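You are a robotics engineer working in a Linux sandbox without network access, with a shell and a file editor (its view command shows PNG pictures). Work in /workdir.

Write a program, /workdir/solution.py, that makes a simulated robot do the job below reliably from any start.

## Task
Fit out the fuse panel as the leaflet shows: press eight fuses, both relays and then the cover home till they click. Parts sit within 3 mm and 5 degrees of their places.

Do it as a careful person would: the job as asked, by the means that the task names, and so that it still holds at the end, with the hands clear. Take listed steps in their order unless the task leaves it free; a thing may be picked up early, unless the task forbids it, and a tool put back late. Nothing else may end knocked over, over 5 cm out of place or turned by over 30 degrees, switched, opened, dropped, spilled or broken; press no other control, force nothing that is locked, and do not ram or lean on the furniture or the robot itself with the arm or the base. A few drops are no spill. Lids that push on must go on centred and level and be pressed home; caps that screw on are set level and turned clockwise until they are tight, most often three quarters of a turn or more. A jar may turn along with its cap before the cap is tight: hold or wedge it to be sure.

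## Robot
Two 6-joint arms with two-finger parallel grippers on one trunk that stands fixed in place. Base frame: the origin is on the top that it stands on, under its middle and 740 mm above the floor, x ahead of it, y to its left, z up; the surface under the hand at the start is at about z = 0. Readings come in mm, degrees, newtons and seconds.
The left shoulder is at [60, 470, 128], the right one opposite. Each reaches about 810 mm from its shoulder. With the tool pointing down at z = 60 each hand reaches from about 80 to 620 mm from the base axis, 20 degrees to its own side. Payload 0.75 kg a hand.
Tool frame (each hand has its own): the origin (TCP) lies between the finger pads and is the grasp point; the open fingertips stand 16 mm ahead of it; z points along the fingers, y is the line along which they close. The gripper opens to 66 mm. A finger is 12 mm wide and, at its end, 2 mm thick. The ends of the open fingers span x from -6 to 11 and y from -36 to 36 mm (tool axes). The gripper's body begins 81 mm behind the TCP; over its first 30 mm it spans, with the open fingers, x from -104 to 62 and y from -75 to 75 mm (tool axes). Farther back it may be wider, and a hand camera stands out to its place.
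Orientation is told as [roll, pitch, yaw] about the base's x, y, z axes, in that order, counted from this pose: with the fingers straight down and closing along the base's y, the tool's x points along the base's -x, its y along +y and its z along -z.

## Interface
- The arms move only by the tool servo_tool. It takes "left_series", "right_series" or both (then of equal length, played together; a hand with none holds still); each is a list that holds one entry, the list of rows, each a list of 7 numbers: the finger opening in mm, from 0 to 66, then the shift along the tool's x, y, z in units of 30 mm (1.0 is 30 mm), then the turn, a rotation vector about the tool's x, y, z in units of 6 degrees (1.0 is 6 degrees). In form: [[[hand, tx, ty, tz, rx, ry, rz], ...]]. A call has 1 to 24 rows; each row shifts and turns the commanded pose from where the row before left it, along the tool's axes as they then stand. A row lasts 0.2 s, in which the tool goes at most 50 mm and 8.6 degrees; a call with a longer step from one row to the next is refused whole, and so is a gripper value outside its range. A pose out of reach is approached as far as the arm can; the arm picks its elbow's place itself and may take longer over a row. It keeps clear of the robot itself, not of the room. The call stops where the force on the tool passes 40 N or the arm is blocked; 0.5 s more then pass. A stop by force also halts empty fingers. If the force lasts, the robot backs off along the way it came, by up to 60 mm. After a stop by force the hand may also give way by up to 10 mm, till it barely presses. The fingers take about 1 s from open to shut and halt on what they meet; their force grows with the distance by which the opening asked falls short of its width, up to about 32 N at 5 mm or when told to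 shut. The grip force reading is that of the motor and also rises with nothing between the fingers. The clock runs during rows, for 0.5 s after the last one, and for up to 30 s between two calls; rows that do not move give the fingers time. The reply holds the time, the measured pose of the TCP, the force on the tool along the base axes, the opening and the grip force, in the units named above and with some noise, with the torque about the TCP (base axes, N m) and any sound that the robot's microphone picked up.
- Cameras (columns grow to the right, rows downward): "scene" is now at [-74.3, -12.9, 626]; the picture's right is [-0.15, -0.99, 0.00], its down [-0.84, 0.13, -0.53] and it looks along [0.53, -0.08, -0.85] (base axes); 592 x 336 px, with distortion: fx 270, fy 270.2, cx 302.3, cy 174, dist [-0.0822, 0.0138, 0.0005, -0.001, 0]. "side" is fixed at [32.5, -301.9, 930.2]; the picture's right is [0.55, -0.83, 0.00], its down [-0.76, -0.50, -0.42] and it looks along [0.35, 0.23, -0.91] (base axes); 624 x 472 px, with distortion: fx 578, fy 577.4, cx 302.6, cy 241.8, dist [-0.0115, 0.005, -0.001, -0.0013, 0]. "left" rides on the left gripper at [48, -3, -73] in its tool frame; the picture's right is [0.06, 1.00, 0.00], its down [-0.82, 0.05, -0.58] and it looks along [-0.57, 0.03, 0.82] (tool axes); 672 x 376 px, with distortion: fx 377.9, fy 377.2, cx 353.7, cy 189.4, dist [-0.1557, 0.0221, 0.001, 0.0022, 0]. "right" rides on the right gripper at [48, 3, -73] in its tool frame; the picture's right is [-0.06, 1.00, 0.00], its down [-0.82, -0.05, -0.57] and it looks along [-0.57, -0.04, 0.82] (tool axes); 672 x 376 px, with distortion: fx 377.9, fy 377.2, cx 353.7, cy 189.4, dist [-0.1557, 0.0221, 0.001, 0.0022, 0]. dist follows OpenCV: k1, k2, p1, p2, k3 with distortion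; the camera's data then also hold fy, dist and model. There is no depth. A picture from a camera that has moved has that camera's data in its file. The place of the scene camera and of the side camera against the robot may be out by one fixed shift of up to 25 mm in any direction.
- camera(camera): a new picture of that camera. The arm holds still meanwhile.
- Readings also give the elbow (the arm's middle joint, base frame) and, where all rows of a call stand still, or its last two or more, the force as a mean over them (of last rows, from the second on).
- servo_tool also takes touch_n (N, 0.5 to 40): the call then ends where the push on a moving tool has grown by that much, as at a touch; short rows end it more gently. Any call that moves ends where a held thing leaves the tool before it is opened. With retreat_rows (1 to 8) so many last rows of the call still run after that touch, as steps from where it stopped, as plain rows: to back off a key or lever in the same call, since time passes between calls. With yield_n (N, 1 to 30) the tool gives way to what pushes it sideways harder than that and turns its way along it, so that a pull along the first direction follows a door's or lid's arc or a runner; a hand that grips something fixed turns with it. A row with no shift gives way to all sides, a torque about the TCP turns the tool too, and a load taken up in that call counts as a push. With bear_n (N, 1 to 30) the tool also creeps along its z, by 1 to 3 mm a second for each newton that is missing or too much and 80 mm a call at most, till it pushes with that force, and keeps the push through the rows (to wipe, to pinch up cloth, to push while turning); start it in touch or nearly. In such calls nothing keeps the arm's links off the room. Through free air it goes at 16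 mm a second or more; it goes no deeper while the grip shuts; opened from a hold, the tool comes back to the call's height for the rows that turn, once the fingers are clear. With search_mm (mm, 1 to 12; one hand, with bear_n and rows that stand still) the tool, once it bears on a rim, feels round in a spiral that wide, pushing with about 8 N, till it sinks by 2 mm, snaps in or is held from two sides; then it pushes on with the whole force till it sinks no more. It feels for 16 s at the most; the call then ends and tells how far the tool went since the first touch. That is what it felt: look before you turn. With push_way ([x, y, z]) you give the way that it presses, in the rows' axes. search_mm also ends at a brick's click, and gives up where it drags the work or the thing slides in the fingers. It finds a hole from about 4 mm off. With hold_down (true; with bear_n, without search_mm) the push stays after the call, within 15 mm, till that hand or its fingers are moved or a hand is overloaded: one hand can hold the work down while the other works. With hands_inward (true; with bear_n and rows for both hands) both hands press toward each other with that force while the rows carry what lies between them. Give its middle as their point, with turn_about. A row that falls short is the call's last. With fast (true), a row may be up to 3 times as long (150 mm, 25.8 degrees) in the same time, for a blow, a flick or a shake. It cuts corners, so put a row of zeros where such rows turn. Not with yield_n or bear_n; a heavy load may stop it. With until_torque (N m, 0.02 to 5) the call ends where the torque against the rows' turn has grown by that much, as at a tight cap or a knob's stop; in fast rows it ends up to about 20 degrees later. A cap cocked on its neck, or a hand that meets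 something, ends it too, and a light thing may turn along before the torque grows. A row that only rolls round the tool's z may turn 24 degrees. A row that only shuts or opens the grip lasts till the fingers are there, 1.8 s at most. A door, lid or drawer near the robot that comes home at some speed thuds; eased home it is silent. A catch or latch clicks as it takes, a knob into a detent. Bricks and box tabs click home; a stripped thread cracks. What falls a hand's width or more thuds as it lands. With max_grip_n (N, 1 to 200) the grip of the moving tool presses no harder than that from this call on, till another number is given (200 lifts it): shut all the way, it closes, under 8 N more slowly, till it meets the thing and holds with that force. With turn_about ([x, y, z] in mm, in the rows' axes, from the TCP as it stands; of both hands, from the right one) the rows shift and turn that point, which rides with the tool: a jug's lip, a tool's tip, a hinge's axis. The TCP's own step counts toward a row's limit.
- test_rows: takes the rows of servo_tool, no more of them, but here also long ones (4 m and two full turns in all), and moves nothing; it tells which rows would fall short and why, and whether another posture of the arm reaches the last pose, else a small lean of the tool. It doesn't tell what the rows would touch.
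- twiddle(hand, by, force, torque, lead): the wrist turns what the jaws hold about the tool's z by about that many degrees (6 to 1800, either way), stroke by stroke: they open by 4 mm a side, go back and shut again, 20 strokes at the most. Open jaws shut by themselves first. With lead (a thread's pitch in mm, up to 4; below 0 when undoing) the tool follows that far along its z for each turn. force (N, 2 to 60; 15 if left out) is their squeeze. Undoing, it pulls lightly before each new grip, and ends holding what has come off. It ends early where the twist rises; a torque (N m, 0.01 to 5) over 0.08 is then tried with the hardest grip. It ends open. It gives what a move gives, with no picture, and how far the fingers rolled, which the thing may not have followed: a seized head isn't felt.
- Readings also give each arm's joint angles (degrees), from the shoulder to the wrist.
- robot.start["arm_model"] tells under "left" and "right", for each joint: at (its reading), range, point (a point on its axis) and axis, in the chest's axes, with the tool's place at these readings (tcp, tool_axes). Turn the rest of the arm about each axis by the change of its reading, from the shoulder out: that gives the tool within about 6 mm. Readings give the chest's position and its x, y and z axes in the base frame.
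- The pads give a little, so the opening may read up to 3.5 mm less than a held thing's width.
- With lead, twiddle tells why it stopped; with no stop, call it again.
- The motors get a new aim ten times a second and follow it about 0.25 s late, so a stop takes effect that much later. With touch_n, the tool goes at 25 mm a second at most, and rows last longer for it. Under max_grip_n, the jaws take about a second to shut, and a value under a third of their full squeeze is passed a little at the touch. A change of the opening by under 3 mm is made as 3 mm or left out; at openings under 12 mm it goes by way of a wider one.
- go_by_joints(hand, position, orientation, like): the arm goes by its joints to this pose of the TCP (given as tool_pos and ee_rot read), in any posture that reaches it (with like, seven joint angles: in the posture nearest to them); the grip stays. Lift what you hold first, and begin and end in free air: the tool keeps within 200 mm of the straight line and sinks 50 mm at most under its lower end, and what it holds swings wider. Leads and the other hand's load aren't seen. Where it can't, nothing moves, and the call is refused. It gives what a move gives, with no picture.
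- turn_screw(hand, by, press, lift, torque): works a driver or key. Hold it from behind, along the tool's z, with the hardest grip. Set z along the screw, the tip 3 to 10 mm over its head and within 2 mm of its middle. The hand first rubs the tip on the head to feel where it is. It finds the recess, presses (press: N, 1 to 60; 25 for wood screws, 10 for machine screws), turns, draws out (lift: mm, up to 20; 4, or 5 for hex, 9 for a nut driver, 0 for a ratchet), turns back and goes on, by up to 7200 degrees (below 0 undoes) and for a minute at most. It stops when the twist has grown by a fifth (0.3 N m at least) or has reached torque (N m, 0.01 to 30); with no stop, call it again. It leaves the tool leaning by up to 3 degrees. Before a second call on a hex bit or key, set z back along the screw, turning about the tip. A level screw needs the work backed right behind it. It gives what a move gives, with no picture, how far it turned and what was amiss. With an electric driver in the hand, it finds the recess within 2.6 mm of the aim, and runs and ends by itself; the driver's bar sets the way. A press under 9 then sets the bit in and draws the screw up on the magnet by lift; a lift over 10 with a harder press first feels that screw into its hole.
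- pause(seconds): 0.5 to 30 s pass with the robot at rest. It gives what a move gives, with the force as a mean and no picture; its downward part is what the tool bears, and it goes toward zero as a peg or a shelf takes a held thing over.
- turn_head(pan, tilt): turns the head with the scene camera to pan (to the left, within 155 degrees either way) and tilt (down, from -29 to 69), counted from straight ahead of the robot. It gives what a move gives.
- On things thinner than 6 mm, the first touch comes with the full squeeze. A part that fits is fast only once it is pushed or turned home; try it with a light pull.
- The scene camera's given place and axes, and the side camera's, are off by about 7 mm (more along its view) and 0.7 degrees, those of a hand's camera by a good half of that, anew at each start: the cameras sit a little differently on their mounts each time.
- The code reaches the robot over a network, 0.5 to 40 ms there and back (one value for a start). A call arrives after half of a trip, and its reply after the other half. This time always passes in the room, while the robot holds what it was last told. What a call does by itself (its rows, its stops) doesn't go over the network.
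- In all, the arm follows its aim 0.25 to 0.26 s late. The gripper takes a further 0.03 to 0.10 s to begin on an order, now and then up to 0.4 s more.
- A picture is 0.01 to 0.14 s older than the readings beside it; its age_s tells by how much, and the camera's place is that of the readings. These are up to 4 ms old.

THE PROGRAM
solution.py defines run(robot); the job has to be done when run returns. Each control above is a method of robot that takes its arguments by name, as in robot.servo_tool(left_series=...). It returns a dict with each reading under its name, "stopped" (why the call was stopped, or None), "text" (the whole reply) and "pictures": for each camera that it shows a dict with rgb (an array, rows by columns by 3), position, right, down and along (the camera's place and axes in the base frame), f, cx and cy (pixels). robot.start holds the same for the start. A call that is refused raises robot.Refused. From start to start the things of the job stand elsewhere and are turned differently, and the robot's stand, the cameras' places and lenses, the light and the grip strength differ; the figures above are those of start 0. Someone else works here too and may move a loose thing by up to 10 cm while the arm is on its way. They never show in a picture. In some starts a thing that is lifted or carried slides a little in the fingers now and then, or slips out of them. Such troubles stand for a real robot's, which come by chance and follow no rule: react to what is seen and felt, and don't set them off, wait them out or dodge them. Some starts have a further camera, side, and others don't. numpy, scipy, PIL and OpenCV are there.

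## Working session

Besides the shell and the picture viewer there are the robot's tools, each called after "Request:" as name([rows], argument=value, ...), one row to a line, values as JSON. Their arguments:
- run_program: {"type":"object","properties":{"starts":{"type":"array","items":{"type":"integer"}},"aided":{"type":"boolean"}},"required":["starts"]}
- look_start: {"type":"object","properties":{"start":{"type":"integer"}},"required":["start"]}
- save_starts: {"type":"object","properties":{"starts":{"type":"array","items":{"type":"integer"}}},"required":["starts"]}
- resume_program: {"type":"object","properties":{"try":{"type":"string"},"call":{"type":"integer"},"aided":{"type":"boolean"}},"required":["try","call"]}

Start 0 reads:
time_s: 0.0
left_tool_pos: [350.0, 30.7, 222.2]
left_ee_rot: [0.6, 0.6, -0.5]
left_force: [0.9, -0.2, -0.5]
left_wrist_torque: [-0.04, -0.03, -0.01]
left_finger_gap: 66.0
left_grip_force: 0.1
left_joint angles: [56.5, 47.7, 0.0, 15.4, 0.2, 117.8, 56.1]
left_elbow: [205.1, 251.9, 285.9]
right_tool_pos: [403.6, -424.6, 254.5]
right_ee_rot: [-0.2, 0.7, 0.1]
right_force: [-0.2, -0.3, -0.3]
right_wrist_torque: [0.02, 0.04, 0.04]
right_finger_gap: 66.0
right_grip_force: 0.1
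right_joint angles: [7.6, -1.7, 0.0, 87.0, -0.1, 95.5, 7.5]
right_elbow: [110.1, -463.0, 429.9]
chest position: [-0.2, 0.0, 128.1]
chest axes: [[1.0, -0.0002, 0.0], [0.0002, 1.0, 0.0], [0.0, 0.0, 1.0]]
head pan, tilt: [-8.6, 57.8]
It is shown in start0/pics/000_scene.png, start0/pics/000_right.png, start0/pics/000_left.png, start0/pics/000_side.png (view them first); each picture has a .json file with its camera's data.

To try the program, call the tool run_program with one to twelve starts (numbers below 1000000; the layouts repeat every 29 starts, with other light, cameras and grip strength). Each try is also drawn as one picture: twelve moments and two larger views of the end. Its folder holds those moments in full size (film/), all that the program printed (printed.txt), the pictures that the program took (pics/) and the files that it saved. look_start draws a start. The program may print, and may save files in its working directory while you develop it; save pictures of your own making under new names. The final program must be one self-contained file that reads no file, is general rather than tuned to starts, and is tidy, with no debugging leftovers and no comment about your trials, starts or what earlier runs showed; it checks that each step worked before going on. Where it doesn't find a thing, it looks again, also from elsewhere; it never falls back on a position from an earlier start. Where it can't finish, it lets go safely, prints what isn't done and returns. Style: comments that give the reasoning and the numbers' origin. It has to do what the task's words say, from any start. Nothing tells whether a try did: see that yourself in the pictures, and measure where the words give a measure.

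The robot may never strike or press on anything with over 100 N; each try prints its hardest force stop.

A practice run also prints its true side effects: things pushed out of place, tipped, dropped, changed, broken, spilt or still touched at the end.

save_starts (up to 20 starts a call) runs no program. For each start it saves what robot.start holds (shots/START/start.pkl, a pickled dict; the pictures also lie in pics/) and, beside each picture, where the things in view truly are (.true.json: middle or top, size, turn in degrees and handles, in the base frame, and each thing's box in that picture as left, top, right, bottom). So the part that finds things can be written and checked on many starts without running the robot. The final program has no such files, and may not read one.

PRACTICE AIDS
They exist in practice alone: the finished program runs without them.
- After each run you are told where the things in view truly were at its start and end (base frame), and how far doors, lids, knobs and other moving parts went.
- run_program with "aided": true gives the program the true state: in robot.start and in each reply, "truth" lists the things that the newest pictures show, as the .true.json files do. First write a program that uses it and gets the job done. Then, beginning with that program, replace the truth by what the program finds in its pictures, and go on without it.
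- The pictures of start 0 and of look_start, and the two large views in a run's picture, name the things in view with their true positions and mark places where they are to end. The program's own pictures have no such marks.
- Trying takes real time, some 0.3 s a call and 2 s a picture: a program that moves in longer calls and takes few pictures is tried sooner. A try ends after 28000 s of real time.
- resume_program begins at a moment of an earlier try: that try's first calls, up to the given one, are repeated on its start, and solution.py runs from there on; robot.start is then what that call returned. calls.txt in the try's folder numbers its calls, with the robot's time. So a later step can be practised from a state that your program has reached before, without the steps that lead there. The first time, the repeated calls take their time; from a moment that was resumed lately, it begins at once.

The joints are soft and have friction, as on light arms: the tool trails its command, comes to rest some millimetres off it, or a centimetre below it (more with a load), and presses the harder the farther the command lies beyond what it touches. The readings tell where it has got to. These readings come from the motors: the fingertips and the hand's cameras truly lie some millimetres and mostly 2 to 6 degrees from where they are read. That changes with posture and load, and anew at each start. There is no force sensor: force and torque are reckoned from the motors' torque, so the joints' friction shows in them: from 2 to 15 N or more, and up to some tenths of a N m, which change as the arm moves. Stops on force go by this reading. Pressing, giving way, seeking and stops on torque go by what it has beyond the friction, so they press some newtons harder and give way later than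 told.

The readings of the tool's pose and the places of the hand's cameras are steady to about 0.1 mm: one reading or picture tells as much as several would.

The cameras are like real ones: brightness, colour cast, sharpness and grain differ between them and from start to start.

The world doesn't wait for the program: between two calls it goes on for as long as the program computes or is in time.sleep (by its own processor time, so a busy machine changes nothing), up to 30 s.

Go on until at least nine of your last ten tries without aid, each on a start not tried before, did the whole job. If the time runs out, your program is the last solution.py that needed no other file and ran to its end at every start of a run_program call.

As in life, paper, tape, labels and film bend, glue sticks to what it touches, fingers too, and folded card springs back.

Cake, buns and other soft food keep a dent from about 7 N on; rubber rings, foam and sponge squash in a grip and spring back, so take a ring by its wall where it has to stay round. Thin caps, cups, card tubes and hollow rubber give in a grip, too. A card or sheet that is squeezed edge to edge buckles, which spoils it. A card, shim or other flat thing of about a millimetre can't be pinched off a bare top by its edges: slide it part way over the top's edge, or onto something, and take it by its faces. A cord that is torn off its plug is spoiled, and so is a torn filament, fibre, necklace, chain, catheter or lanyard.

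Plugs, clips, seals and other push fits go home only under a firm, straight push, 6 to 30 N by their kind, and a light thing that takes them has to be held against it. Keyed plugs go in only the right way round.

```bash
cd /workdir; ls -laR . | head -60; nproc; free -g; python3 -c "import cv2, numpy, scipy; print(cv2.__version__, numpy.__version__, scipy.__version__)"; for f in start0/pics/*.json; do echo $f; cat $f; echo; done
```

```text
.:
total 16
drwxr-xr-x  4 agent agent 4096 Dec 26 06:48 .
drwxr-xr-x 22 root  root  4096 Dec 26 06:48 ..
drwxr-xr-x  2 agent agent 4096 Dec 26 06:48 pics
drwxr-xr-x  3 agent agent 4096 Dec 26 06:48 start0

./pics:
total 8
drwxr-xr-x 2 agent agent 4096 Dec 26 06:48 .
drwxr-xr-x 4 agent agent 4096 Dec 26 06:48 ..

./start0:
total 12
drwxr-xr-x 3 agent agent 4096 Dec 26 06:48 .
drwxr-xr-x 4 agent agent 4096 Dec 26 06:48 ..
drwxr-xr-x 2 agent agent 4096 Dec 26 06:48 pics

./start0/pics:
total 1344
drwxr-xr-x 2 agent agent   4096 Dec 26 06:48 .
drwxr-xr-x 3 agent agent   4096 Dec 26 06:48 ..
-rw-r--r-- 1 agent agent    271 Jan  1  1970 000_left.json
-rw-r--r-- 1 agent agent 322918 Jan  1  1970 000_left.png
-rw-r--r-- 1 agent agent    274 Jan  1  1970 000_right.json
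-rw-r--r-- 1 agent agent 341966 Jan  1  1970 000_right.png
-rw-r--r-- 1 agent agent    274 Jan  1  1970 000_scene.json
-rw-r--r-- 1 agent agent 269108 Jan  1  1970 000_scene.png
-rw-r--r-- 1 agent agent    273 Jan  1  1970 000_side.json
-rw-r--r-- 1 agent agent 411304 Jan  1  1970 000_side.png
2
               total        used        free      shared  buff/cache   available
Mem:               3           0           3           0           0           3
Swap:              0           0           0
4.12.0 2.3.5 1.16.1
start0/pics/000_left.json
{"position": [303.5, 27.0, 296.3], "right": [-0.0524, 0.9986, 0.0114], "down": [0.8225, 0.0367, 0.5676], "along": [0.5664, 0.0391, -0.8232], "f": 377.9, "cx": 353.7, "cy": 189.4, "fy": 377.2, "dist": [-0.1557, 0.0221, 0.001, 0.0022, 0], "model": "radial", "age_s": 0.097}
start0/pics/000_right.json
{"position": [357.1, -422.3, 328.9], "right": [0.0577, 0.9984, -0.0045], "down": [0.824, -0.0452, 0.5647], "along": [0.5636, -0.0362, -0.8252], "f": 377.9, "cx": 353.7, "cy": 189.4, "fy": 377.2, "dist": [-0.1557, 0.0221, 0.001, 0.0022, 0], "model": "radial", "age_s": 0.099}
start0/pics/000_scene.json
{"position": [-74.3, -12.9, 626.0], "right": [-0.1494, -0.9888, 0.0], "down": [-0.8371, 0.1265, -0.5322], "along": [0.5263, -0.0795, -0.8466], "f": 270.0, "cx": 302.3, "cy": 174.0, "fy": 270.2, "dist": [-0.0822, 0.0138, 0.0005, -0.001, 0], "model": "radial", "age_s": 0.102}
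start0/pics/000_side.json
{"position": [32.5, -301.9, 930.2], "right": [0.5513, -0.8343, 0.0], "down": [-0.7588, -0.5014, -0.4157], "along": [0.3468, 0.2291, -0.9095], "f": 578.0, "cx": 302.6, "cy": 241.8, "fy": 577.4, "dist": [-0.0115, 0.005, -0.001, -0.0013, 0], "model": "radial", "age_s": 0.091}
```

View /workdir/start0/pics/000_scene.png

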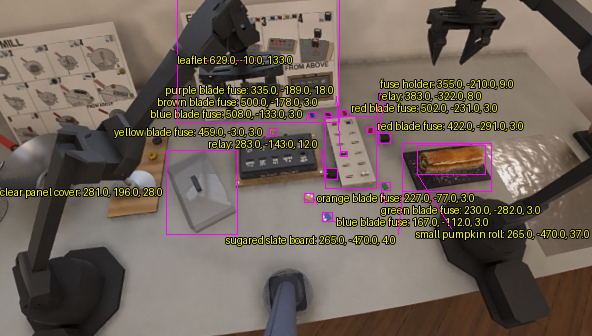

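View /workdir/start0/pics/000_right.png

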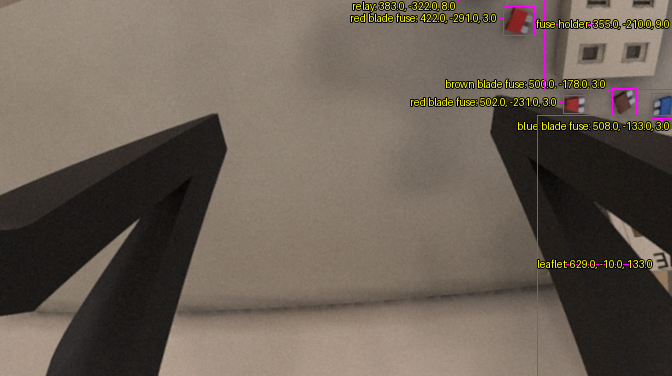

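View /workdir/start0/pics/000_left.png

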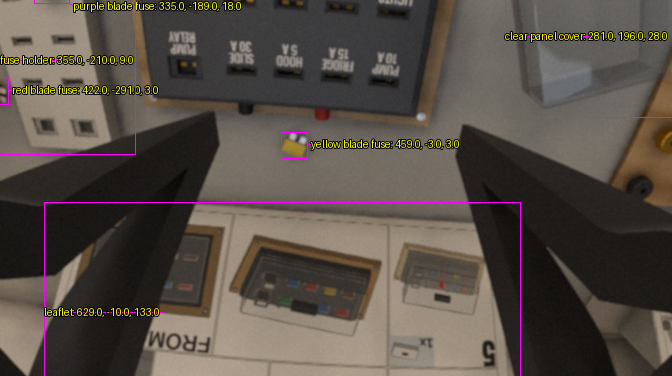

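View /workdir/start0/pics/000_side.png

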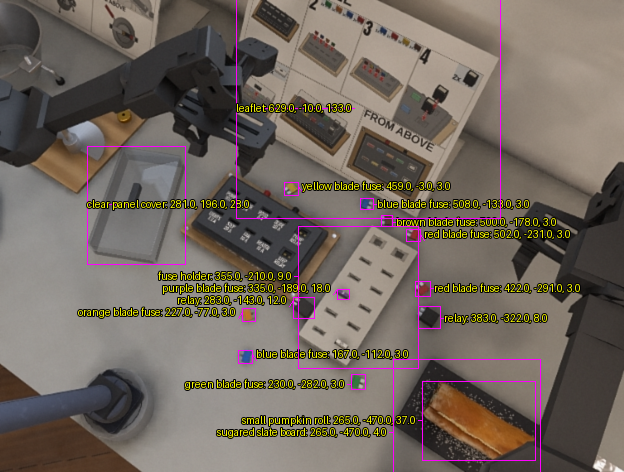

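Request:
save_starts(starts=[0,1,2,3,4,5,6,7,8,9,10,11,12,13,14,15,16,17,18,19])

```text
shots/0: start.pkl, pics/000_scene.true.json, pics/000_right.true.json, pics/000_left.true.json, pics/000_side.true.json
shots/1: start.pkl, pics/000_scene.true.json, pics/000_right.true.json, pics/000_left.true.json, pics/000_side.true.json
shots/2: start.pkl, pics/000_scene.true.json, pics/000_right.true.json, pics/000_left.true.json, pics/000_side.true.json
shots/3: start.pkl, pics/000_scene.true.json, pics/000_right.true.json, pics/000_left.true.json, pics/000_side.true.json
shots/4: start.pkl, pics/000_scene.true.json, pics/000_right.true.json, pics/000_left.true.json, pics/000_side.true.json
shots/5: start.pkl, pics/000_scene.true.json, pics/000_right.true.json, pics/000_left.true.json, pics/000_side.true.json
shots/6: start.pkl, pics/000_scene.true.json, pics/000_right.true.json, pics/000_left.true.json, pics/000_side.true.json
shots/7: start.pkl, pics/000_scene.true.json, pics/000_right.true.json, pics/000_left.true.json, pics/000_side.true.json
shots/8: start.pkl, pics/000_scene.true.json, pics/000_right.true.json, pics/000_left.true.json, pics/000_side.true.json
shots/9: start.pkl, pics/000_scene.true.json, pics/000_right.true.json, pics/000_left.true.json, pics/000_side.true.json
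shots/10: start.pkl, pics/000_scene.true.json, pics/000_right.true.json, pics/000_left.true.json, pics/000_side.true.json
shots/11: start.pkl, pics/000_scene.true.json, pics/000_right.true.json, pics/000_left.true.json, pics/000_side.true.json
shots/12: start.pkl, pics/000_scene.true.json, pics/000_right.true.json, pics/000_left.true.json, pics/000_side.true.json
shots/13: start.pkl, pics/000_scene.true.json, pics/000_right.true.json, pics/000_left.true.json, pics/000_side.true.json
shots/14: start.pkl, pics/000_scene.true.json, pics/000_right.true.json, pics/000_left.true.json, pics/000_side.true.json
shots/15: start.pkl, pics/000_scene.true.json, pics/000_right.true.json, pics/000_left.true.json, pics/000_side.true.json
shots/16: start.pkl, pics/000_scene.true.json, pics/000_right.true.json, pics/000_left.true.json, pics/000_side.true.json
shots/17: start.pkl, pics/000_scene.true.json, pics/000_right.true.json, pics/000_left.true.json, pics/000_side.true.json
shots/18: start.pkl, pics/000_scene.true.json, pics/000_right.true.json, pics/000_left.true.json, pics/000_side.true.json
shots/19: start.pkl, pics/000_scene.true.json, pics/000_right.true.json, pics/000_left.true.json, pics/000_side.true.json
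```

Request:
save_starts(starts=[20,21,22,23,24,25,26,27,28,29,30,31])

```text
shots/20: start.pkl, pics/000_scene.true.json, pics/000_right.true.json, pics/000_left.true.json, pics/000_side.true.json
shots/21: start.pkl, pics/000_scene.true.json, pics/000_right.true.json, pics/000_left.true.json, pics/000_side.true.json
shots/22: start.pkl, pics/000_scene.true.json, pics/000_right.true.json, pics/000_left.true.json, pics/000_side.true.json
shots/23: start.pkl, pics/000_scene.true.json, pics/000_right.true.json, pics/000_left.true.json, pics/000_side.true.json
shots/24: start.pkl, pics/000_scene.true.json, pics/000_right.true.json, pics/000_left.true.json, pics/000_side.true.json
shots/25: start.pkl, pics/000_scene.true.json, pics/000_right.true.json, pics/000_left.true.json, pics/000_side.true.json
shots/26: start.pkl, pics/000_scene.true.json, pics/000_right.true.json, pics/000_left.true.json, pics/000_side.true.json
shots/27: start.pkl, pics/000_scene.true.json, pics/000_right.true.json, pics/000_left.true.json, pics/000_side.true.json
shots/28: start.pkl, pics/000_scene.true.json, pics/000_right.true.json, pics/000_left.true.json, pics/000_side.true.json
shots/29: start.pkl, pics/000_scene.true.json, pics/000_right.true.json, pics/000_left.true.json, pics/000_side.true.json
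shots/30: start.pkl, pics/000_scene.true.json, pics/000_right.true.json, pics/000_left.true.json, pics/000_side.true.json
shots/31: start.pkl, pics/000_scene.true.json, pics/000_right.true.json, pics/000_left.true.json, pics/000_side.true.json
```

```bash
cd /workdir; ls shots/0 shots/0/pics; cat shots/0/pics/000_side.true.json; echo; python3 -c "
import pickle
s=pickle.load(open('shots/0/start.pkl','rb'))
for k,v in s.items():
    if k=='pictures':
        for c,p in v.items(): print(c,{a:(b if a!='rgb' else b.shape) for a,b in p.items()})
    else: print(k,v)
"
```

```text
shots/0:
pics
start.pkl

shots/0/pics:
000_left.json
000_left.png
000_left.true.json
000_right.json
000_right.png
000_right.true.json
000_scene.json
000_scene.png
000_scene.true.json
000_side.json
000_side.png
000_side.true.json
{"time_s": 0.0, "things": [{"name": "red blade fuse", "centre": [502.0, -231.0, 3.0], "size": [19.0, 5.0, 19.0], "yaw": 7.0, "tilt": 90, "foot_top_z": [0.0, 5.0], "box": [406, 229, 420, 241]}, {"name": "blue blade fuse", "centre": [508.0, -133.0, 3.0], "size": [19.0, 5.0, 19.0], "yaw": -170.0, "tilt": 90, "foot_top_z": [0.0, 5.0], "box": [360, 198, 373, 209]}, {"name": "orange blade fuse", "centre": [227.0, -77.0, 3.0], "size": [19.0, 5.0, 19.0], "yaw": -130.0, "tilt": 90, "foot_top_z": [0.0, 5.0], "box": [242, 308, 255, 321]}, {"name": "green blade fuse", "centre": [230.0, -282.0, 3.0], "size": [19.0, 5.0, 19.0], "yaw": -165.0, "tilt": 90, "foot_top_z": [0.0, 5.0], "box": [351, 374, 365, 389]}, {"name": "brown blade fuse", "centre": [500.0, -178.0, 3.0], "size": [19.0, 5.0, 19.0], "yaw": 31.0, "tilt": 90, "foot_top_z": [0.0, 5.0], "box": [381, 215, 392, 226]}, {"name": "yellow blade fuse", "centre": [459.0, -3.0, 3.0], "size": [19.0, 5.0, 19.0], "yaw": 70.0, "tilt": 90, "foot_top_z":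 [0.0, 5.0], "box": [284, 182, 298, 195]}, {"name": "red blade fuse", "centre": [422.0, -291.0, 3.0], "size": [19.0, 5.0, 19.0], "yaw": -20.0, "tilt": 90, "foot_top_z": [0.0, 5.0], "box": [415, 281, 430, 296]}, {"name": "blue blade fuse", "centre": [167.0, -112.0, 3.0], "size": [19.0, 5.0, 19.0], "yaw": 20.0, "tilt": 90, "foot_top_z": [0.0, 5.0], "box": [238, 350, 252, 363]}, {"name": "relay", "centre": [383.0, -322.0, 8.0], "size": [22.0, 15.0, 31.0], "yaw": -3.0, "tilt": 90, "foot_top_z": [0.0, 15.0], "box": [418, 306, 440, 328]}, {"name": "relay", "centre": [283.0, -143.0, 12.0], "size": [22.0, 15.0, 31.0], "yaw": -1.0, "tilt": 107, "foot_top_z": [0.0, 24.0], "box": [293, 297, 314, 318]}, {"name": "clear panel cover", "centre": [281.0, 196.0, 28.0], "size": [196.0, 110.0, 56.0], "yaw": -156.0, "tilt": 0, "foot_top_z": [0.0, 56.0], "box": [87, 146, 185, 264]}, {"name": "small pumpkin roll", "centre": [265.0, -470.0, 37.0], "size": [170.0, 63.0, 57.0], "yaw": -90.0, "tilt": 0, "foot_top_z": [8.0, 65.0], "box": [422, 381, 535, 460]}, {"name": "sugared slate board", "centre": [265.0, -470.0, 4.0], "size": [220.0, 120.0, 8.0], "yaw": -90.0, "tilt": 0, "foot_top_z": [0.0, 8.0], "box": [393, 359, 540, 486]}, {"name": "purple blade fuse", "centre": [335.0, -189.0, 18.0], "size": [19.0, 5.0, 19.0], "yaw": -90.0, "tilt": 0, "foot_top_z": [9.0, 28.0], "box": [337, 289, 349, 299]}, {"name": "leaflet", "centre": [629.0, -10.0, 133.0], "size": [420.0, 193.0, 265.0], "yaw": -90.0, "tilt": 0, "foot_top_z": [0.0, 265.0], "box": [236, -3, 500, 218]}, {"name": "fuse holder", "centre": [355.0, -210.0, 9.0], "size": [90.0, 230.0, 18.0], "yaw": -90.0, "tilt": 0, "foot_top_z": [0.0, 18.0], "box": [298, 226, 418, 368]}]}
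stopped None
text time_s: 0.0
left_tool_pos: [350.0, 30.7, 222.2]
left_ee_rot: [0.6, 0.6, -0.5]
left_force: [0.9, -0.2, -0.5]
left_wrist_torque: [-0.04, -0.03, -0.01]
left_finger_gap: 66.0
left_grip_force: 0.1
left_joint angles: [56.5, 47.7, 0.0, 15.4, 0.2, 117.8, 56.1]
left_elbow: [205.1, 251.9, 285.9]
right_tool_pos: [403.6, -424.6, 254.5]
right_ee_rot: [-0.2, 0.7, 0.1]
right_force: [-0.2, -0.3, -0.3]
right_wrist_torque: [0.02, 0.04, 0.04]
right_finger_gap: 66.0
right_grip_force: 0.1
right_joint angles: [7.6, -1.7, 0.0, 87.0, -0.1, 95.5, 7.5]
right_elbow: [110.1, -463.0, 429.9]
chest position: [-0.2, 0.0, 128.1]
chest axes: [[1.0, -0.0002, 0.0], [0.0002, 1.0, 0.0], [0.0, 0.0, 1.0]]
head pan, tilt: [-8.6, 57.8]
time_s 0.0
left_tool_pos [350.0, 30.7, 222.2]
left_ee_rot [0.6, 0.6, -0.5]
left_force [0.9, -0.2, -0.5]
left_wrist_torque [-0.04, -0.03, -0.01]
left_finger_gap 66.0
left_grip_force 0.1
left_joint angles [56.5, 47.7, 0.0, 15.4, 0.2, 117.8, 56.1]
left_elbow [205.1, 251.9, 285.9]
right_tool_pos [403.6, -424.6, 254.5]
right_ee_rot [-0.2, 0.7, 0.1]
right_force [-0.2, -0.3, -0.3]
right_wrist_torque [0.02, 0.04, 0.04]
right_finger_gap 66.0
right_grip_force 0.1
right_joint angles [7.6, -1.7, 0.0, 87.0, -0.1, 95.5, 7.5]
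right_elbow [110.1, -463.0, 429.9]
chest position [-0.2, 0.0, 128.1]
chest axes [[1.0, -0.0002, 0.0], [0.0002, 1.0, 0.0], [0.0, 0.0, 1.0]]
head pan, tilt [-8.6, 57.8]
scene {'position': array([-74.3, -12.9, 626. ]), 'right': array([-0.1494, -0.9888,  0.    ]), 'down': array([-0.8371,  0.1265, -0.5322]), 'along': array([ 0.5263, -0.0795, -0.8466]), 'f': 270.0, 'cx': 302.3, 'cy': 174.0, 'fy': 270.2, 'dist': array([-0.0822,  0.0138,  0.0005, -0.001 ,  0.    ]), 'model': 'radial', 'age_s': 0.102, 'rgb': (336, 592, 3)}
right {'position': array([ 357.1, -422.3,  328.9]), 'right': array([ 0.0577,  0.9984, -0.0045]), 'down': array([ 0.824 , -0.0452,  0.5647]), 'along': array([ 0.5636, -0.0362, -0.8252]), 'f': 377.9, 'cx': 353.7, 'cy': 189.4, 'fy': 377.2, 'dist': array([-0.1557,  0.0221,  0.001 ,  0.0022,  0.    ]), 'model': 'radial', 'age_s': 0.099, 'rgb': (376, 672, 3)}
left {'position': array([303.5,  27. , 296.3]), 'right': array([-0.0524,  0.9986,  0.0114]), 'down': array([0.8225, 0.0367, 0.5676]), 'along': array([ 0.5664,  0.0391, -0.8232]), 'f': 377.9, 'cx': 353.7, 'cy': 189.4, 'fy': 377.2, 'dist': array([-0.1557,  0.0221,  0.001 ,  0.0022,  0.    ]), 'model': 'radial', 'age_s': 0.097, 'rgb': (376, 672, 3)}
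side {'position': array([  32.5, -301.9,  930.2]), 'right': array([ 0.5513, -0.8343,  0.    ]), 'down': array([-0.7588, -0.5014, -0.4157]), 'along': array([ 0.3468,  0.2291, -0.9095]), 'f': 578.0, 'cx': 302.6, 'cy': 241.8, 'fy': 577.4, 'dist': array([-0.0115,  0.005 , -0.001 , -0.0013,  0.    ]), 'model': 'radial', 'age_s': 0.091, 'rgb': (472, 624, 3)}
arm_model {'left': {'at': [56.5, 47.69, 0.0, 15.36, 0.2, 117.81, 56.09], 'range': [[-175.0, 175.0], [-104.0, 70.0], [0.0, 0.0], [2.0, 178.0], [-175.0, 175.0], [-105.0, 126.0], [-175.0, 175.0]], 'point': [[60.0, 470.0, -48.0], [60.0, 470.0, 0.0], [60.0, 470.0, 0.0], [204.6, 251.6, 157.9], [303.0, 102.9, 248.6], [352.2, 28.6, 293.9], [351.0, 29.7, 189.2]], 'axis': [[0.0, 0.0, -1.0], [0.8339, 0.5519, 0.0], [0.0, 0.0, 0.0], [0.8339, 0.5519, 0.0], [-0.492, 0.7433, -0.4532], [0.8348, 0.5506, -0.0031], [0.0109, -0.0109, 0.9999]], 'slides': [False, False, False, False, False, False, False], 'tcp': [350.1, 30.7, 94.2], 'tool_axes': [[-0.9999, 0.008, 0.0102], [0.0081, 0.9999, 0.0108], [-0.0101, 0.0109, -0.9999]]}, 'right': {'at': [7.59, -1.73, 0.0, 87.03, -0.11, 95.52, 7.47], 'range': [[-175.0, 175.0], [-104.0, 70.0], [0.0, 0.0], [2.0, 178.0], [-175.0, 175.0], [-105.0, 126.0], [-175.0, 175.0]], 'point': [[60.0, -470.0, -48.0], [60.0, -470.0, 0.0], [60.0, -470.0, 0.0], [110.0, -463.3, 301.7], [307.6, -437.0, 318.1], [406.4, -423.8, 326.3], [404.9, -424.2, 221.6]], 'axis': [[0.0, 0.0, 1.0], [-0.1321, 0.9912, 0.0], [0.0, 0.0, 0.0], [-0.1321, 0.9912, 0.0], [0.9879, 0.1317, 0.082], [-0.132, 0.9913, -0.0019], [-0.0138, -0.0038, -0.9999]], 'slides': [False, False, False, False, False, False, False], 'tcp': [403.7, -424.6, 126.6], 'tool_axes': [[-0.9999, -0.0012, 0.013], [-0.0012, 1.0, -0.0038], [-0.013, -0.0038, -0.9999]]}}
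```

```bash
cd /workdir; mkdir -p v; cat > mont.py <<'E'
import sys,cv2,numpy as np
def mont(files,cols,out,scale=1.0,labels=None):
    ims=[cv2.imread(f) if isinstance(f,str) else f for f in files]
    h=max(i.shape[0] for i in ims); w=max(i.shape[1] for i in ims)
    rows=(len(ims)+cols-1)//cols
    M=np.zeros((rows*h,cols*w,3),np.uint8)
    for k,i in enumerate(ims):
        M[(k//cols)*h:(k//cols)*h+i.shape[0],(k%cols)*w:(k%cols)*w+i.shape[1]]=i
        if labels: cv2.putText(M,str(labels[k]),((k%cols)*w+3,(k//cols)*h+14),0,0.5,(0,255,255),1)
    if scale!=1: M=cv2.resize(M,None,fx=scale,fy=scale,interpolation=cv2.INTER_CUBIC if scale>1 else cv2.INTER_AREA)
    cv2.imwrite(out,M)
E
python3 -c "
from mont import *
mont([f'shots/{i}/pics/000_scene.png' for i in range(0,12)],3,'v/a.png',labels=list(range(12)))
mont([f'shots/{i}/pics/000_scene.png' for i in range(12,24)],3,'v/b.png',labels=list(range(12,24)))
mont([f'shots/{i}/pics/000_scene.png' for i in range(24,32)],3,'v/c.png',labels=list(range(24,32)))
mont(['shots/0/pics/000_side.png'],1,'v/d.png',2.5)
"
python3 - <<'E'
import json,glob,pickle
for i in range(32):
    s=pickle.load(open(f'/workdir/shots/{i}/start.pkl','rb'))
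    th={}
    for f in glob.glob(f'/workdir/shots/{i}/pics/*.true.json'):
        for t in json.load(open(f))['things']:
            th[(t['name'],tuple(t['centre']))]=t
    print(i,list(s['pictures'].keys()),s['left_tool_pos'],s['right_tool_pos'],s['head pan, tilt'])
    if i<6:
      for k,t in sorted(th.items()): print('    ',t['name'],t['centre'],t['size'],t['yaw'],t['tilt'],{a:b for a,b in t.items() if a not in('name','centre','size','yaw','tilt','box','foot_top_z')})
E
```

```text
0 ['scene', 'right', 'left', 'side'] [350.0, 30.7, 222.2] [403.6, -424.6, 254.5] [-8.6, 57.8]
     blue blade fuse [167.0, -112.0, 3.0] [19.0, 5.0, 19.0] 20.0 90 {}
     blue blade fuse [508.0, -133.0, 3.0] [19.0, 5.0, 19.0] -170.0 90 {}
     brown blade fuse [500.0, -178.0, 3.0] [19.0, 5.0, 19.0] 31.0 90 {}
     clear panel cover [281.0, 196.0, 28.0] [196.0, 110.0, 56.0] -156.0 0 {}
     fuse holder [355.0, -210.0, 9.0] [90.0, 230.0, 18.0] -90.0 0 {}
     green blade fuse [230.0, -282.0, 3.0] [19.0, 5.0, 19.0] -165.0 90 {}
     leaflet [629.0, -10.0, 133.0] [420.0, 193.0, 265.0] -90.0 0 {}
     orange blade fuse [227.0, -77.0, 3.0] [19.0, 5.0, 19.0] -130.0 90 {}
     purple blade fuse [335.0, -189.0, 18.0] [19.0, 5.0, 19.0] -90.0 0 {}
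     red blade fuse [422.0, -291.0, 3.0] [19.0, 5.0, 19.0] -20.0 90 {}
     red blade fuse [502.0, -231.0, 3.0] [19.0, 5.0, 19.0] 7.0 90 {}
     relay [283.0, -143.0, 12.0] [22.0, 15.0, 31.0] -1.0 107 {}
     relay [383.0, -322.0, 8.0] [22.0, 15.0, 31.0] -3.0 90 {}
     small pumpkin roll [265.0, -470.0, 37.0] [170.0, 63.0, 57.0] -90.0 0 {}
     sugared slate board [265.0, -470.0, 4.0] [220.0, 120.0, 8.0] -90.0 0 {}
     yellow blade fuse [459.0, -3.0, 3.0] [19.0, 5.0, 19.0] 70.0 90 {}
1 ['scene', 'right', 'left', 'side'] [349.2, 51.7, 222.8] [392.0, -283.6, 246.5] [-20.1, 58.2]
     blue blade fuse [457.0, -44.0, 3.0] [19.0, 5.0, 19.0] -95.0 90 {}
     blue blade fuse [498.0, -79.0, 3.0] [19.0, 5.0, 19.0] -133.0 90 {}
     brass crank nut [410.0, 290.0, 16.0] [26.0, 26.0, 15.0] -90.0 0 {}
     brown blade fuse [501.0, -174.0, 3.0] [19.0, 5.0, 19.0] 89.0 90 {}
     clear panel cover [331.0, 171.0, 28.0] [196.0, 110.0, 56.0] 176.0 0 {}
     fuse holder [355.0, -260.0, 9.0] [90.0, 230.0, 18.0] -90.0 0 {}
     green blade fuse [509.0, -330.0, 3.0] [19.0, 5.0, 19.0] -66.0 90 {}
     leaflet [629.0, -60.0, 133.0] [420.0, 193.0, 265.0] -90.0 0 {}
     orange blade fuse [444.0, -169.0, 3.0] [19.0, 5.0, 19.0] -116.0 90 {}
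     purple blade fuse [335.0, -239.0, 18.0] [19.0, 5.0, 19.0] -90.0 0 {}
     red blade fuse [226.0, -72.0, 3.0] [19.0, 5.0, 19.0] 28.0 90 {}
     red blade fuse [407.0, -395.0, 3.0] [19.0, 5.0, 19.0] 58.0 90 {}
     relay [232.0, 20.0, 8.0] [22.0, 15.0, 31.0] -175.0 90 {}
     relay [237.0, -146.0, 8.0] [22.0, 15.0, 31.0] -163.0 90 {}
     white blade fuse [263.0, -281.0, 18.0] [19.0, 5.0, 19.0] -90.0 0 {}
     yellow blade fuse [133.0, -301.0, 3.0] [19.0, 5.0, 19.0] -174.0 90 {}
2 ['scene', 'right', 'left', 'side'] [349.0, 49.4, 222.6] [329.7, -256.0, 245.6] [3.6, 56.4]
     blue blade fuse [179.0, -230.0, 3.0] [19.0, 5.0, 19.0] 2.0 90 {}
     blue blade fuse [490.0, -165.0, 3.0] [19.0, 5.0, 19.0] -169.0 90 {}
     brass crank nut [410.0, 290.0, 16.0] [26.0, 26.0, 15.0] -90.0 0 {}
     brown blade fuse [406.0, -385.0, 3.0] [19.0, 5.0, 19.0] 39.0 90 {}
     clear panel cover [277.0, 150.0, 28.0] [196.0, 110.0, 56.0] -1.0 0 {}
     fuse holder [355.0, -260.0, 9.0] [90.0, 230.0, 18.0] -90.0 0 {}
     green blade fuse [505.0, -215.0, 3.0] [19.0, 5.0, 19.0] -141.0 90 {}
     leaflet [629.0, -60.0, 133.0] [420.0, 193.0, 265.0] -90.0 0 {}
     orange blade fuse [481.0, -15.0, 3.0] [19.0, 5.0, 19.0] -98.0 90 {}
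     purple blade fuse [335.0, -239.0, 18.0] [19.0, 5.0, 19.0] -90.0 0 {}
     red blade fuse [182.0, -114.0, 3.0] [19.0, 5.0, 19.0] 172.0 90 {}
     red blade fuse [453.0, -386.0, 3.0] [19.0, 5.0, 19.0] -159.0 90 {}
     relay [124.0, -68.0, 8.0] [22.0, 15.0, 31.0] 63.0 90 {}
     relay [480.0, -109.0, 8.0] [22.0, 15.0, 31.0] -129.0 90 {}
     white blade fuse [263.0, -281.0, 18.0] [19.0, 5.0, 19.0] -90.0 0 {}
     yellow blade fuse [235.0, -49.0, 3.0] [19.0, 5.0, 19.0] -126.0 90 {}
3 ['scene', 'right', 'left', 'side'] [282.8, 53.4, 272.2] [329.5, -257.0, 288.7] [-1.5, 48.4]
     blue blade fuse [182.0, -258.0, 3.0] [19.0, 5.0, 19.0] -46.0 90 {}
     blue blade fuse [186.0, 55.0, 3.0] [19.0, 5.0, 19.0] -33.0 90 {}
     brown blade fuse [193.0, -114.0, 3.0] [19.0, 5.0, 19.0] -5.0 90 {}
     clear panel cover [364.0, 185.0, 28.0] [196.0, 110.0, 56.0] 175.0 0 {}
     fuse holder [355.0, -210.0, 9.0] [90.0, 230.0, 18.0] -90.0 0 {}
     green blade fuse [404.0, -321.0, 3.0] [19.0, 5.0, 19.0] -149.0 90 {}
     orange blade fuse [486.0, 6.0, 3.0] [19.0, 5.0, 19.0] -47.0 90 {}
     purple blade fuse [335.0, -189.0, 18.0] [19.0, 5.0, 19.0] -90.0 0 {}
     red blade fuse [253.0, -136.0, 3.0] [19.0, 5.0, 19.0] 139.0 90 {}
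     red blade fuse [498.0, -288.0, 3.0] [19.0, 5.0, 19.0] -120.0 90 {}
     relay [446.0, -311.0, 8.0] [22.0, 15.0, 31.0] 177.0 90 {}
     relay [500.0, -81.0, 8.0] [22.0, 15.0, 31.0] -98.0 90 {}
     small pumpkin roll [265.0, -470.0, 37.0] [170.0, 63.0, 57.0] -90.0 0 {}
     sugared slate board [265.0, -470.0, 4.0] [220.0, 120.0, 8.0] -90.0 0 {}
     white blade fuse [263.0, -231.0, 18.0] [19.0, 5.0, 19.0] -90.0 0 {}
     yellow blade fuse [438.0, -18.0, 3.0] [19.0, 5.0, 19.0] 85.0 90 {}
4 ['scene', 'right', 'left', 'side'] [288.3, 1.9, 222.1] [290.4, -301.4, 345.0] [-25.9, 56.3]
     blue blade fuse [203.0, -40.0, 3.0] [19.0, 5.0, 19.0] 1.0 90 {}
     blue blade fuse [497.0, -209.0, 3.0] [19.0, 5.0, 19.0] 55.0 90 {}
     brass crank nut [410.0, 290.0, 16.0] [26.0, 26.0, 15.0] -90.0 0 {}
     brown blade fuse [223.0, -223.0, 3.0] [19.0, 5.0, 19.0] -126.0 90 {}
     clear panel cover [260.0, 138.0, 28.0] [196.0, 110.0, 56.0] -7.0 0 {}
     fuse holder [355.0, -260.0, 9.0] [90.0, 230.0, 18.0] -90.0 0 {}
     green blade fuse [460.0, -340.0, 3.0] [19.0, 5.0, 19.0] 38.0 90 {}
     leaflet [629.0, -60.0, 133.0] [420.0, 193.0, 265.0] -90.0 0 {}
     orange blade fuse [477.0, -150.0, 3.0] [19.0, 5.0, 19.0] -79.0 90 {}
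     purple blade fuse [335.0, -239.0, 18.0] [19.0, 5.0, 19.0] -90.0 0 {}
     red blade fuse [258.0, -356.0, 3.0] [19.0, 5.0, 19.0] -161.0 90 {}
     red blade fuse [490.0, -94.0, 3.0] [19.0, 5.0, 19.0] 167.0 90 {}
     relay [141.0, -293.0, 8.0] [22.0, 15.0, 31.0] 39.0 90 {}
     relay [155.0, -30.0, 8.0] [22.0, 15.0, 31.0] -162.0 90 {}
     white blade fuse [263.0, -281.0, 18.0] [19.0, 5.0, 19.0] -90.0 0 {}
     yellow blade fuse [197.0, -306.0, 3.0] [19.0, 5.0, 19.0] -119.0 90 {}
5 ['scene', 'right', 'left', 'side'] [395.8, 470.3, 244.6] [322.2, -446.6, 251.0] [-11.1, 60.8]
     bearing sleeve [410.0, 360.0, 32.0] [22.0, 22.0, 47.0] -90.0 0 {}
     blue blade fuse [108.0, -269.0, 3.0] [19.0, 5.0, 19.0] 107.0 90 {}
     blue blade fuse [479.0, -86.0, 3.0] [19.0, 5.0, 19.0] -62.0 90 {}
     brown blade fuse [139.0, -88.0, 3.0] [19.0, 5.0, 19.0] -16.0 90 {}
     clear panel cover [362.0, 141.0, 28.0] [196.0, 110.0, 56.0] -6.0 0 {}
     food mill bowl [377.0, 566.0, 66.0] [289.0, 224.0, 132.0] -90.0 0 {}
     green blade fuse [113.0, -129.0, 3.0] [19.0, 5.0, 19.0] -57.0 90 {}
     orange blade fuse [247.0, -102.0, 3.0] [19.0, 5.0, 19.0] -10.0 90 {}
     red blade fuse [197.0, -324.0, 3.0] [19.0, 5.0, 19.0] -147.0 90 {}
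     red blade fuse [438.0, -338.0, 3.0] [19.0, 5.0, 19.0] -128.0 90 {}
     relay [217.0, -148.0, 8.0] [22.0, 15.0, 31.0] -91.0 90 {}
     relay [487.0, -347.0, 8.0] [22.0, 15.0, 31.0] 38.0 90 {}
     small pumpkin roll [265.0, -520.0, 37.0] [170.0, 63.0, 57.0] -90.0 0 {}
     sugared slate board [265.0, -520.0, 4.0] [220.0, 120.0, 8.0] -90.0 0 {}
     thumb nut [465.0, 365.0, 16.0] [26.0, 26.0, 15.0] -90.0 0 {}
     yellow blade fuse [456.0, -195.0, 3.0] [19.0, 5.0, 19.0] -14.0 90 {}
6 ['scene', 'right', 'left', 'side'] [349.2, 48.3, 222.5] [294.1, -195.0, 266.7] [-6.7, 54.3]
7 ['scene', 'right', 'left', 'side'] [347.4, 57.6, 222.8] [327.9, -259.3, 277.4] [-30.5, 51.4]
8 ['scene', 'right', 'left', 'side'] [284.7, 43.8, 259.0] [316.7, -272.2, 262.8] [-20.8, 58.0]
9 ['scene', 'right', 'left', 'side'] [287.2, 19.0, 222.4] [326.8, -260.7, 279.5] [3.6, 57.6]
10 ['scene', 'right', 'left', 'side'] [284.4, 47.0, 259.5] [285.3, -208.7, 294.2] [-18.3, 55.3]
11 ['scene', 'right', 'left', 'side'] [288.3, 11.7, 222.2] [270.4, -228.7, 320.9] [-6.9, 59.3]
12 ['scene', 'right', 'left', 'side'] [350.9, 38.0, 222.1] [301.0, -184.6, 296.8] [-10.8, 50.7]
13 ['scene', 'right', 'left', 'side'] [288.5, 6.7, 222.6] [358.0, -460.2, 293.1] [-23.3, 61.7]
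14 ['scene', 'right', 'left', 'side'] [395.2, 470.9, 203.5] [267.4, -322.1, 353.2] [-14.6, 50.1]
15 ['scene', 'right', 'left', 'side'] [287.9, 21.0, 222.7] [339.5, -243.5, 257.4] [-19.1, 65.7]
16 ['scene', 'right', 'left', 'side'] [348.8, 47.3, 222.3] [343.4, -236.8, 224.8] [-7.5, 54.2]
17 ['scene', 'right', 'left', 'side'] [348.6, 55.4, 222.5] [331.7, -253.8, 225.1] [7.7, 64.9]
18 ['scene', 'right', 'left', 'side'] [346.7, 64.3, 223.2] [333.8, -251.7, 266.1] [3.4, 62.4]
19 ['scene', 'right', 'left', 'side'] [287.6, 7.4, 222.4] [314.9, -425.3, 272.9] [3.6, 56.0]
20 ['scene', 'right', 'left', 'side'] [285.5, 39.5, 264.2] [345.3, -375.3, 286.4] [5.3, 61.7]
21 ['scene', 'right', 'left', 'side'] [337.4, 101.5, 223.5] [294.8, -194.3, 259.8] [-6.2, 57.5]
22 ['scene', 'right', 'left', 'side'] [346.7, 60.4, 222.3] [390.9, -338.3, 255.4] [-22.7, 62.8]
23 ['scene', 'right', 'left', 'side'] [348.1, 54.5, 222.1] [283.2, -211.4, 316.7] [8.6, 60.6]
24 ['scene', 'right', 'left', 'side'] [395.3, 470.5, 203.4] [293.7, -330.9, 326.8] [5.7, 59.6]
25 ['scene', 'right', 'left', 'side'] [395.1, 470.0, 203.0] [321.7, -394.6, 332.8] [-10.4, 54.0]
26 ['scene', 'right', 'left', 'side'] [346.4, 65.5, 222.7] [279.0, -217.3, 300.1] [14.8, 60.4]
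27 ['scene', 'right', 'left', 'side'] [347.5, 61.2, 222.9] [380.5, -359.0, 224.8] [-21.7, 53.1]
28 ['scene', 'right', 'left', 'side'] [336.8, 102.9, 223.6] [315.3, -159.0, 266.3] [-13.0, 65.1]
29 ['scene', 'right', 'left', 'side'] [286.6, 23.6, 222.9] [339.4, -307.5, 298.8] [-3.8, 63.8]
30 ['scene', 'right', 'left', 'side'] [285.4, 42.4, 264.5] [386.1, -339.2, 260.5] [-7.5, 56.7]
31 ['scene', 'right', 'left', 'side'] [351.2, 31.9, 220.9] [371.1, -357.7, 225.3] [-25.8, 58.3]
```

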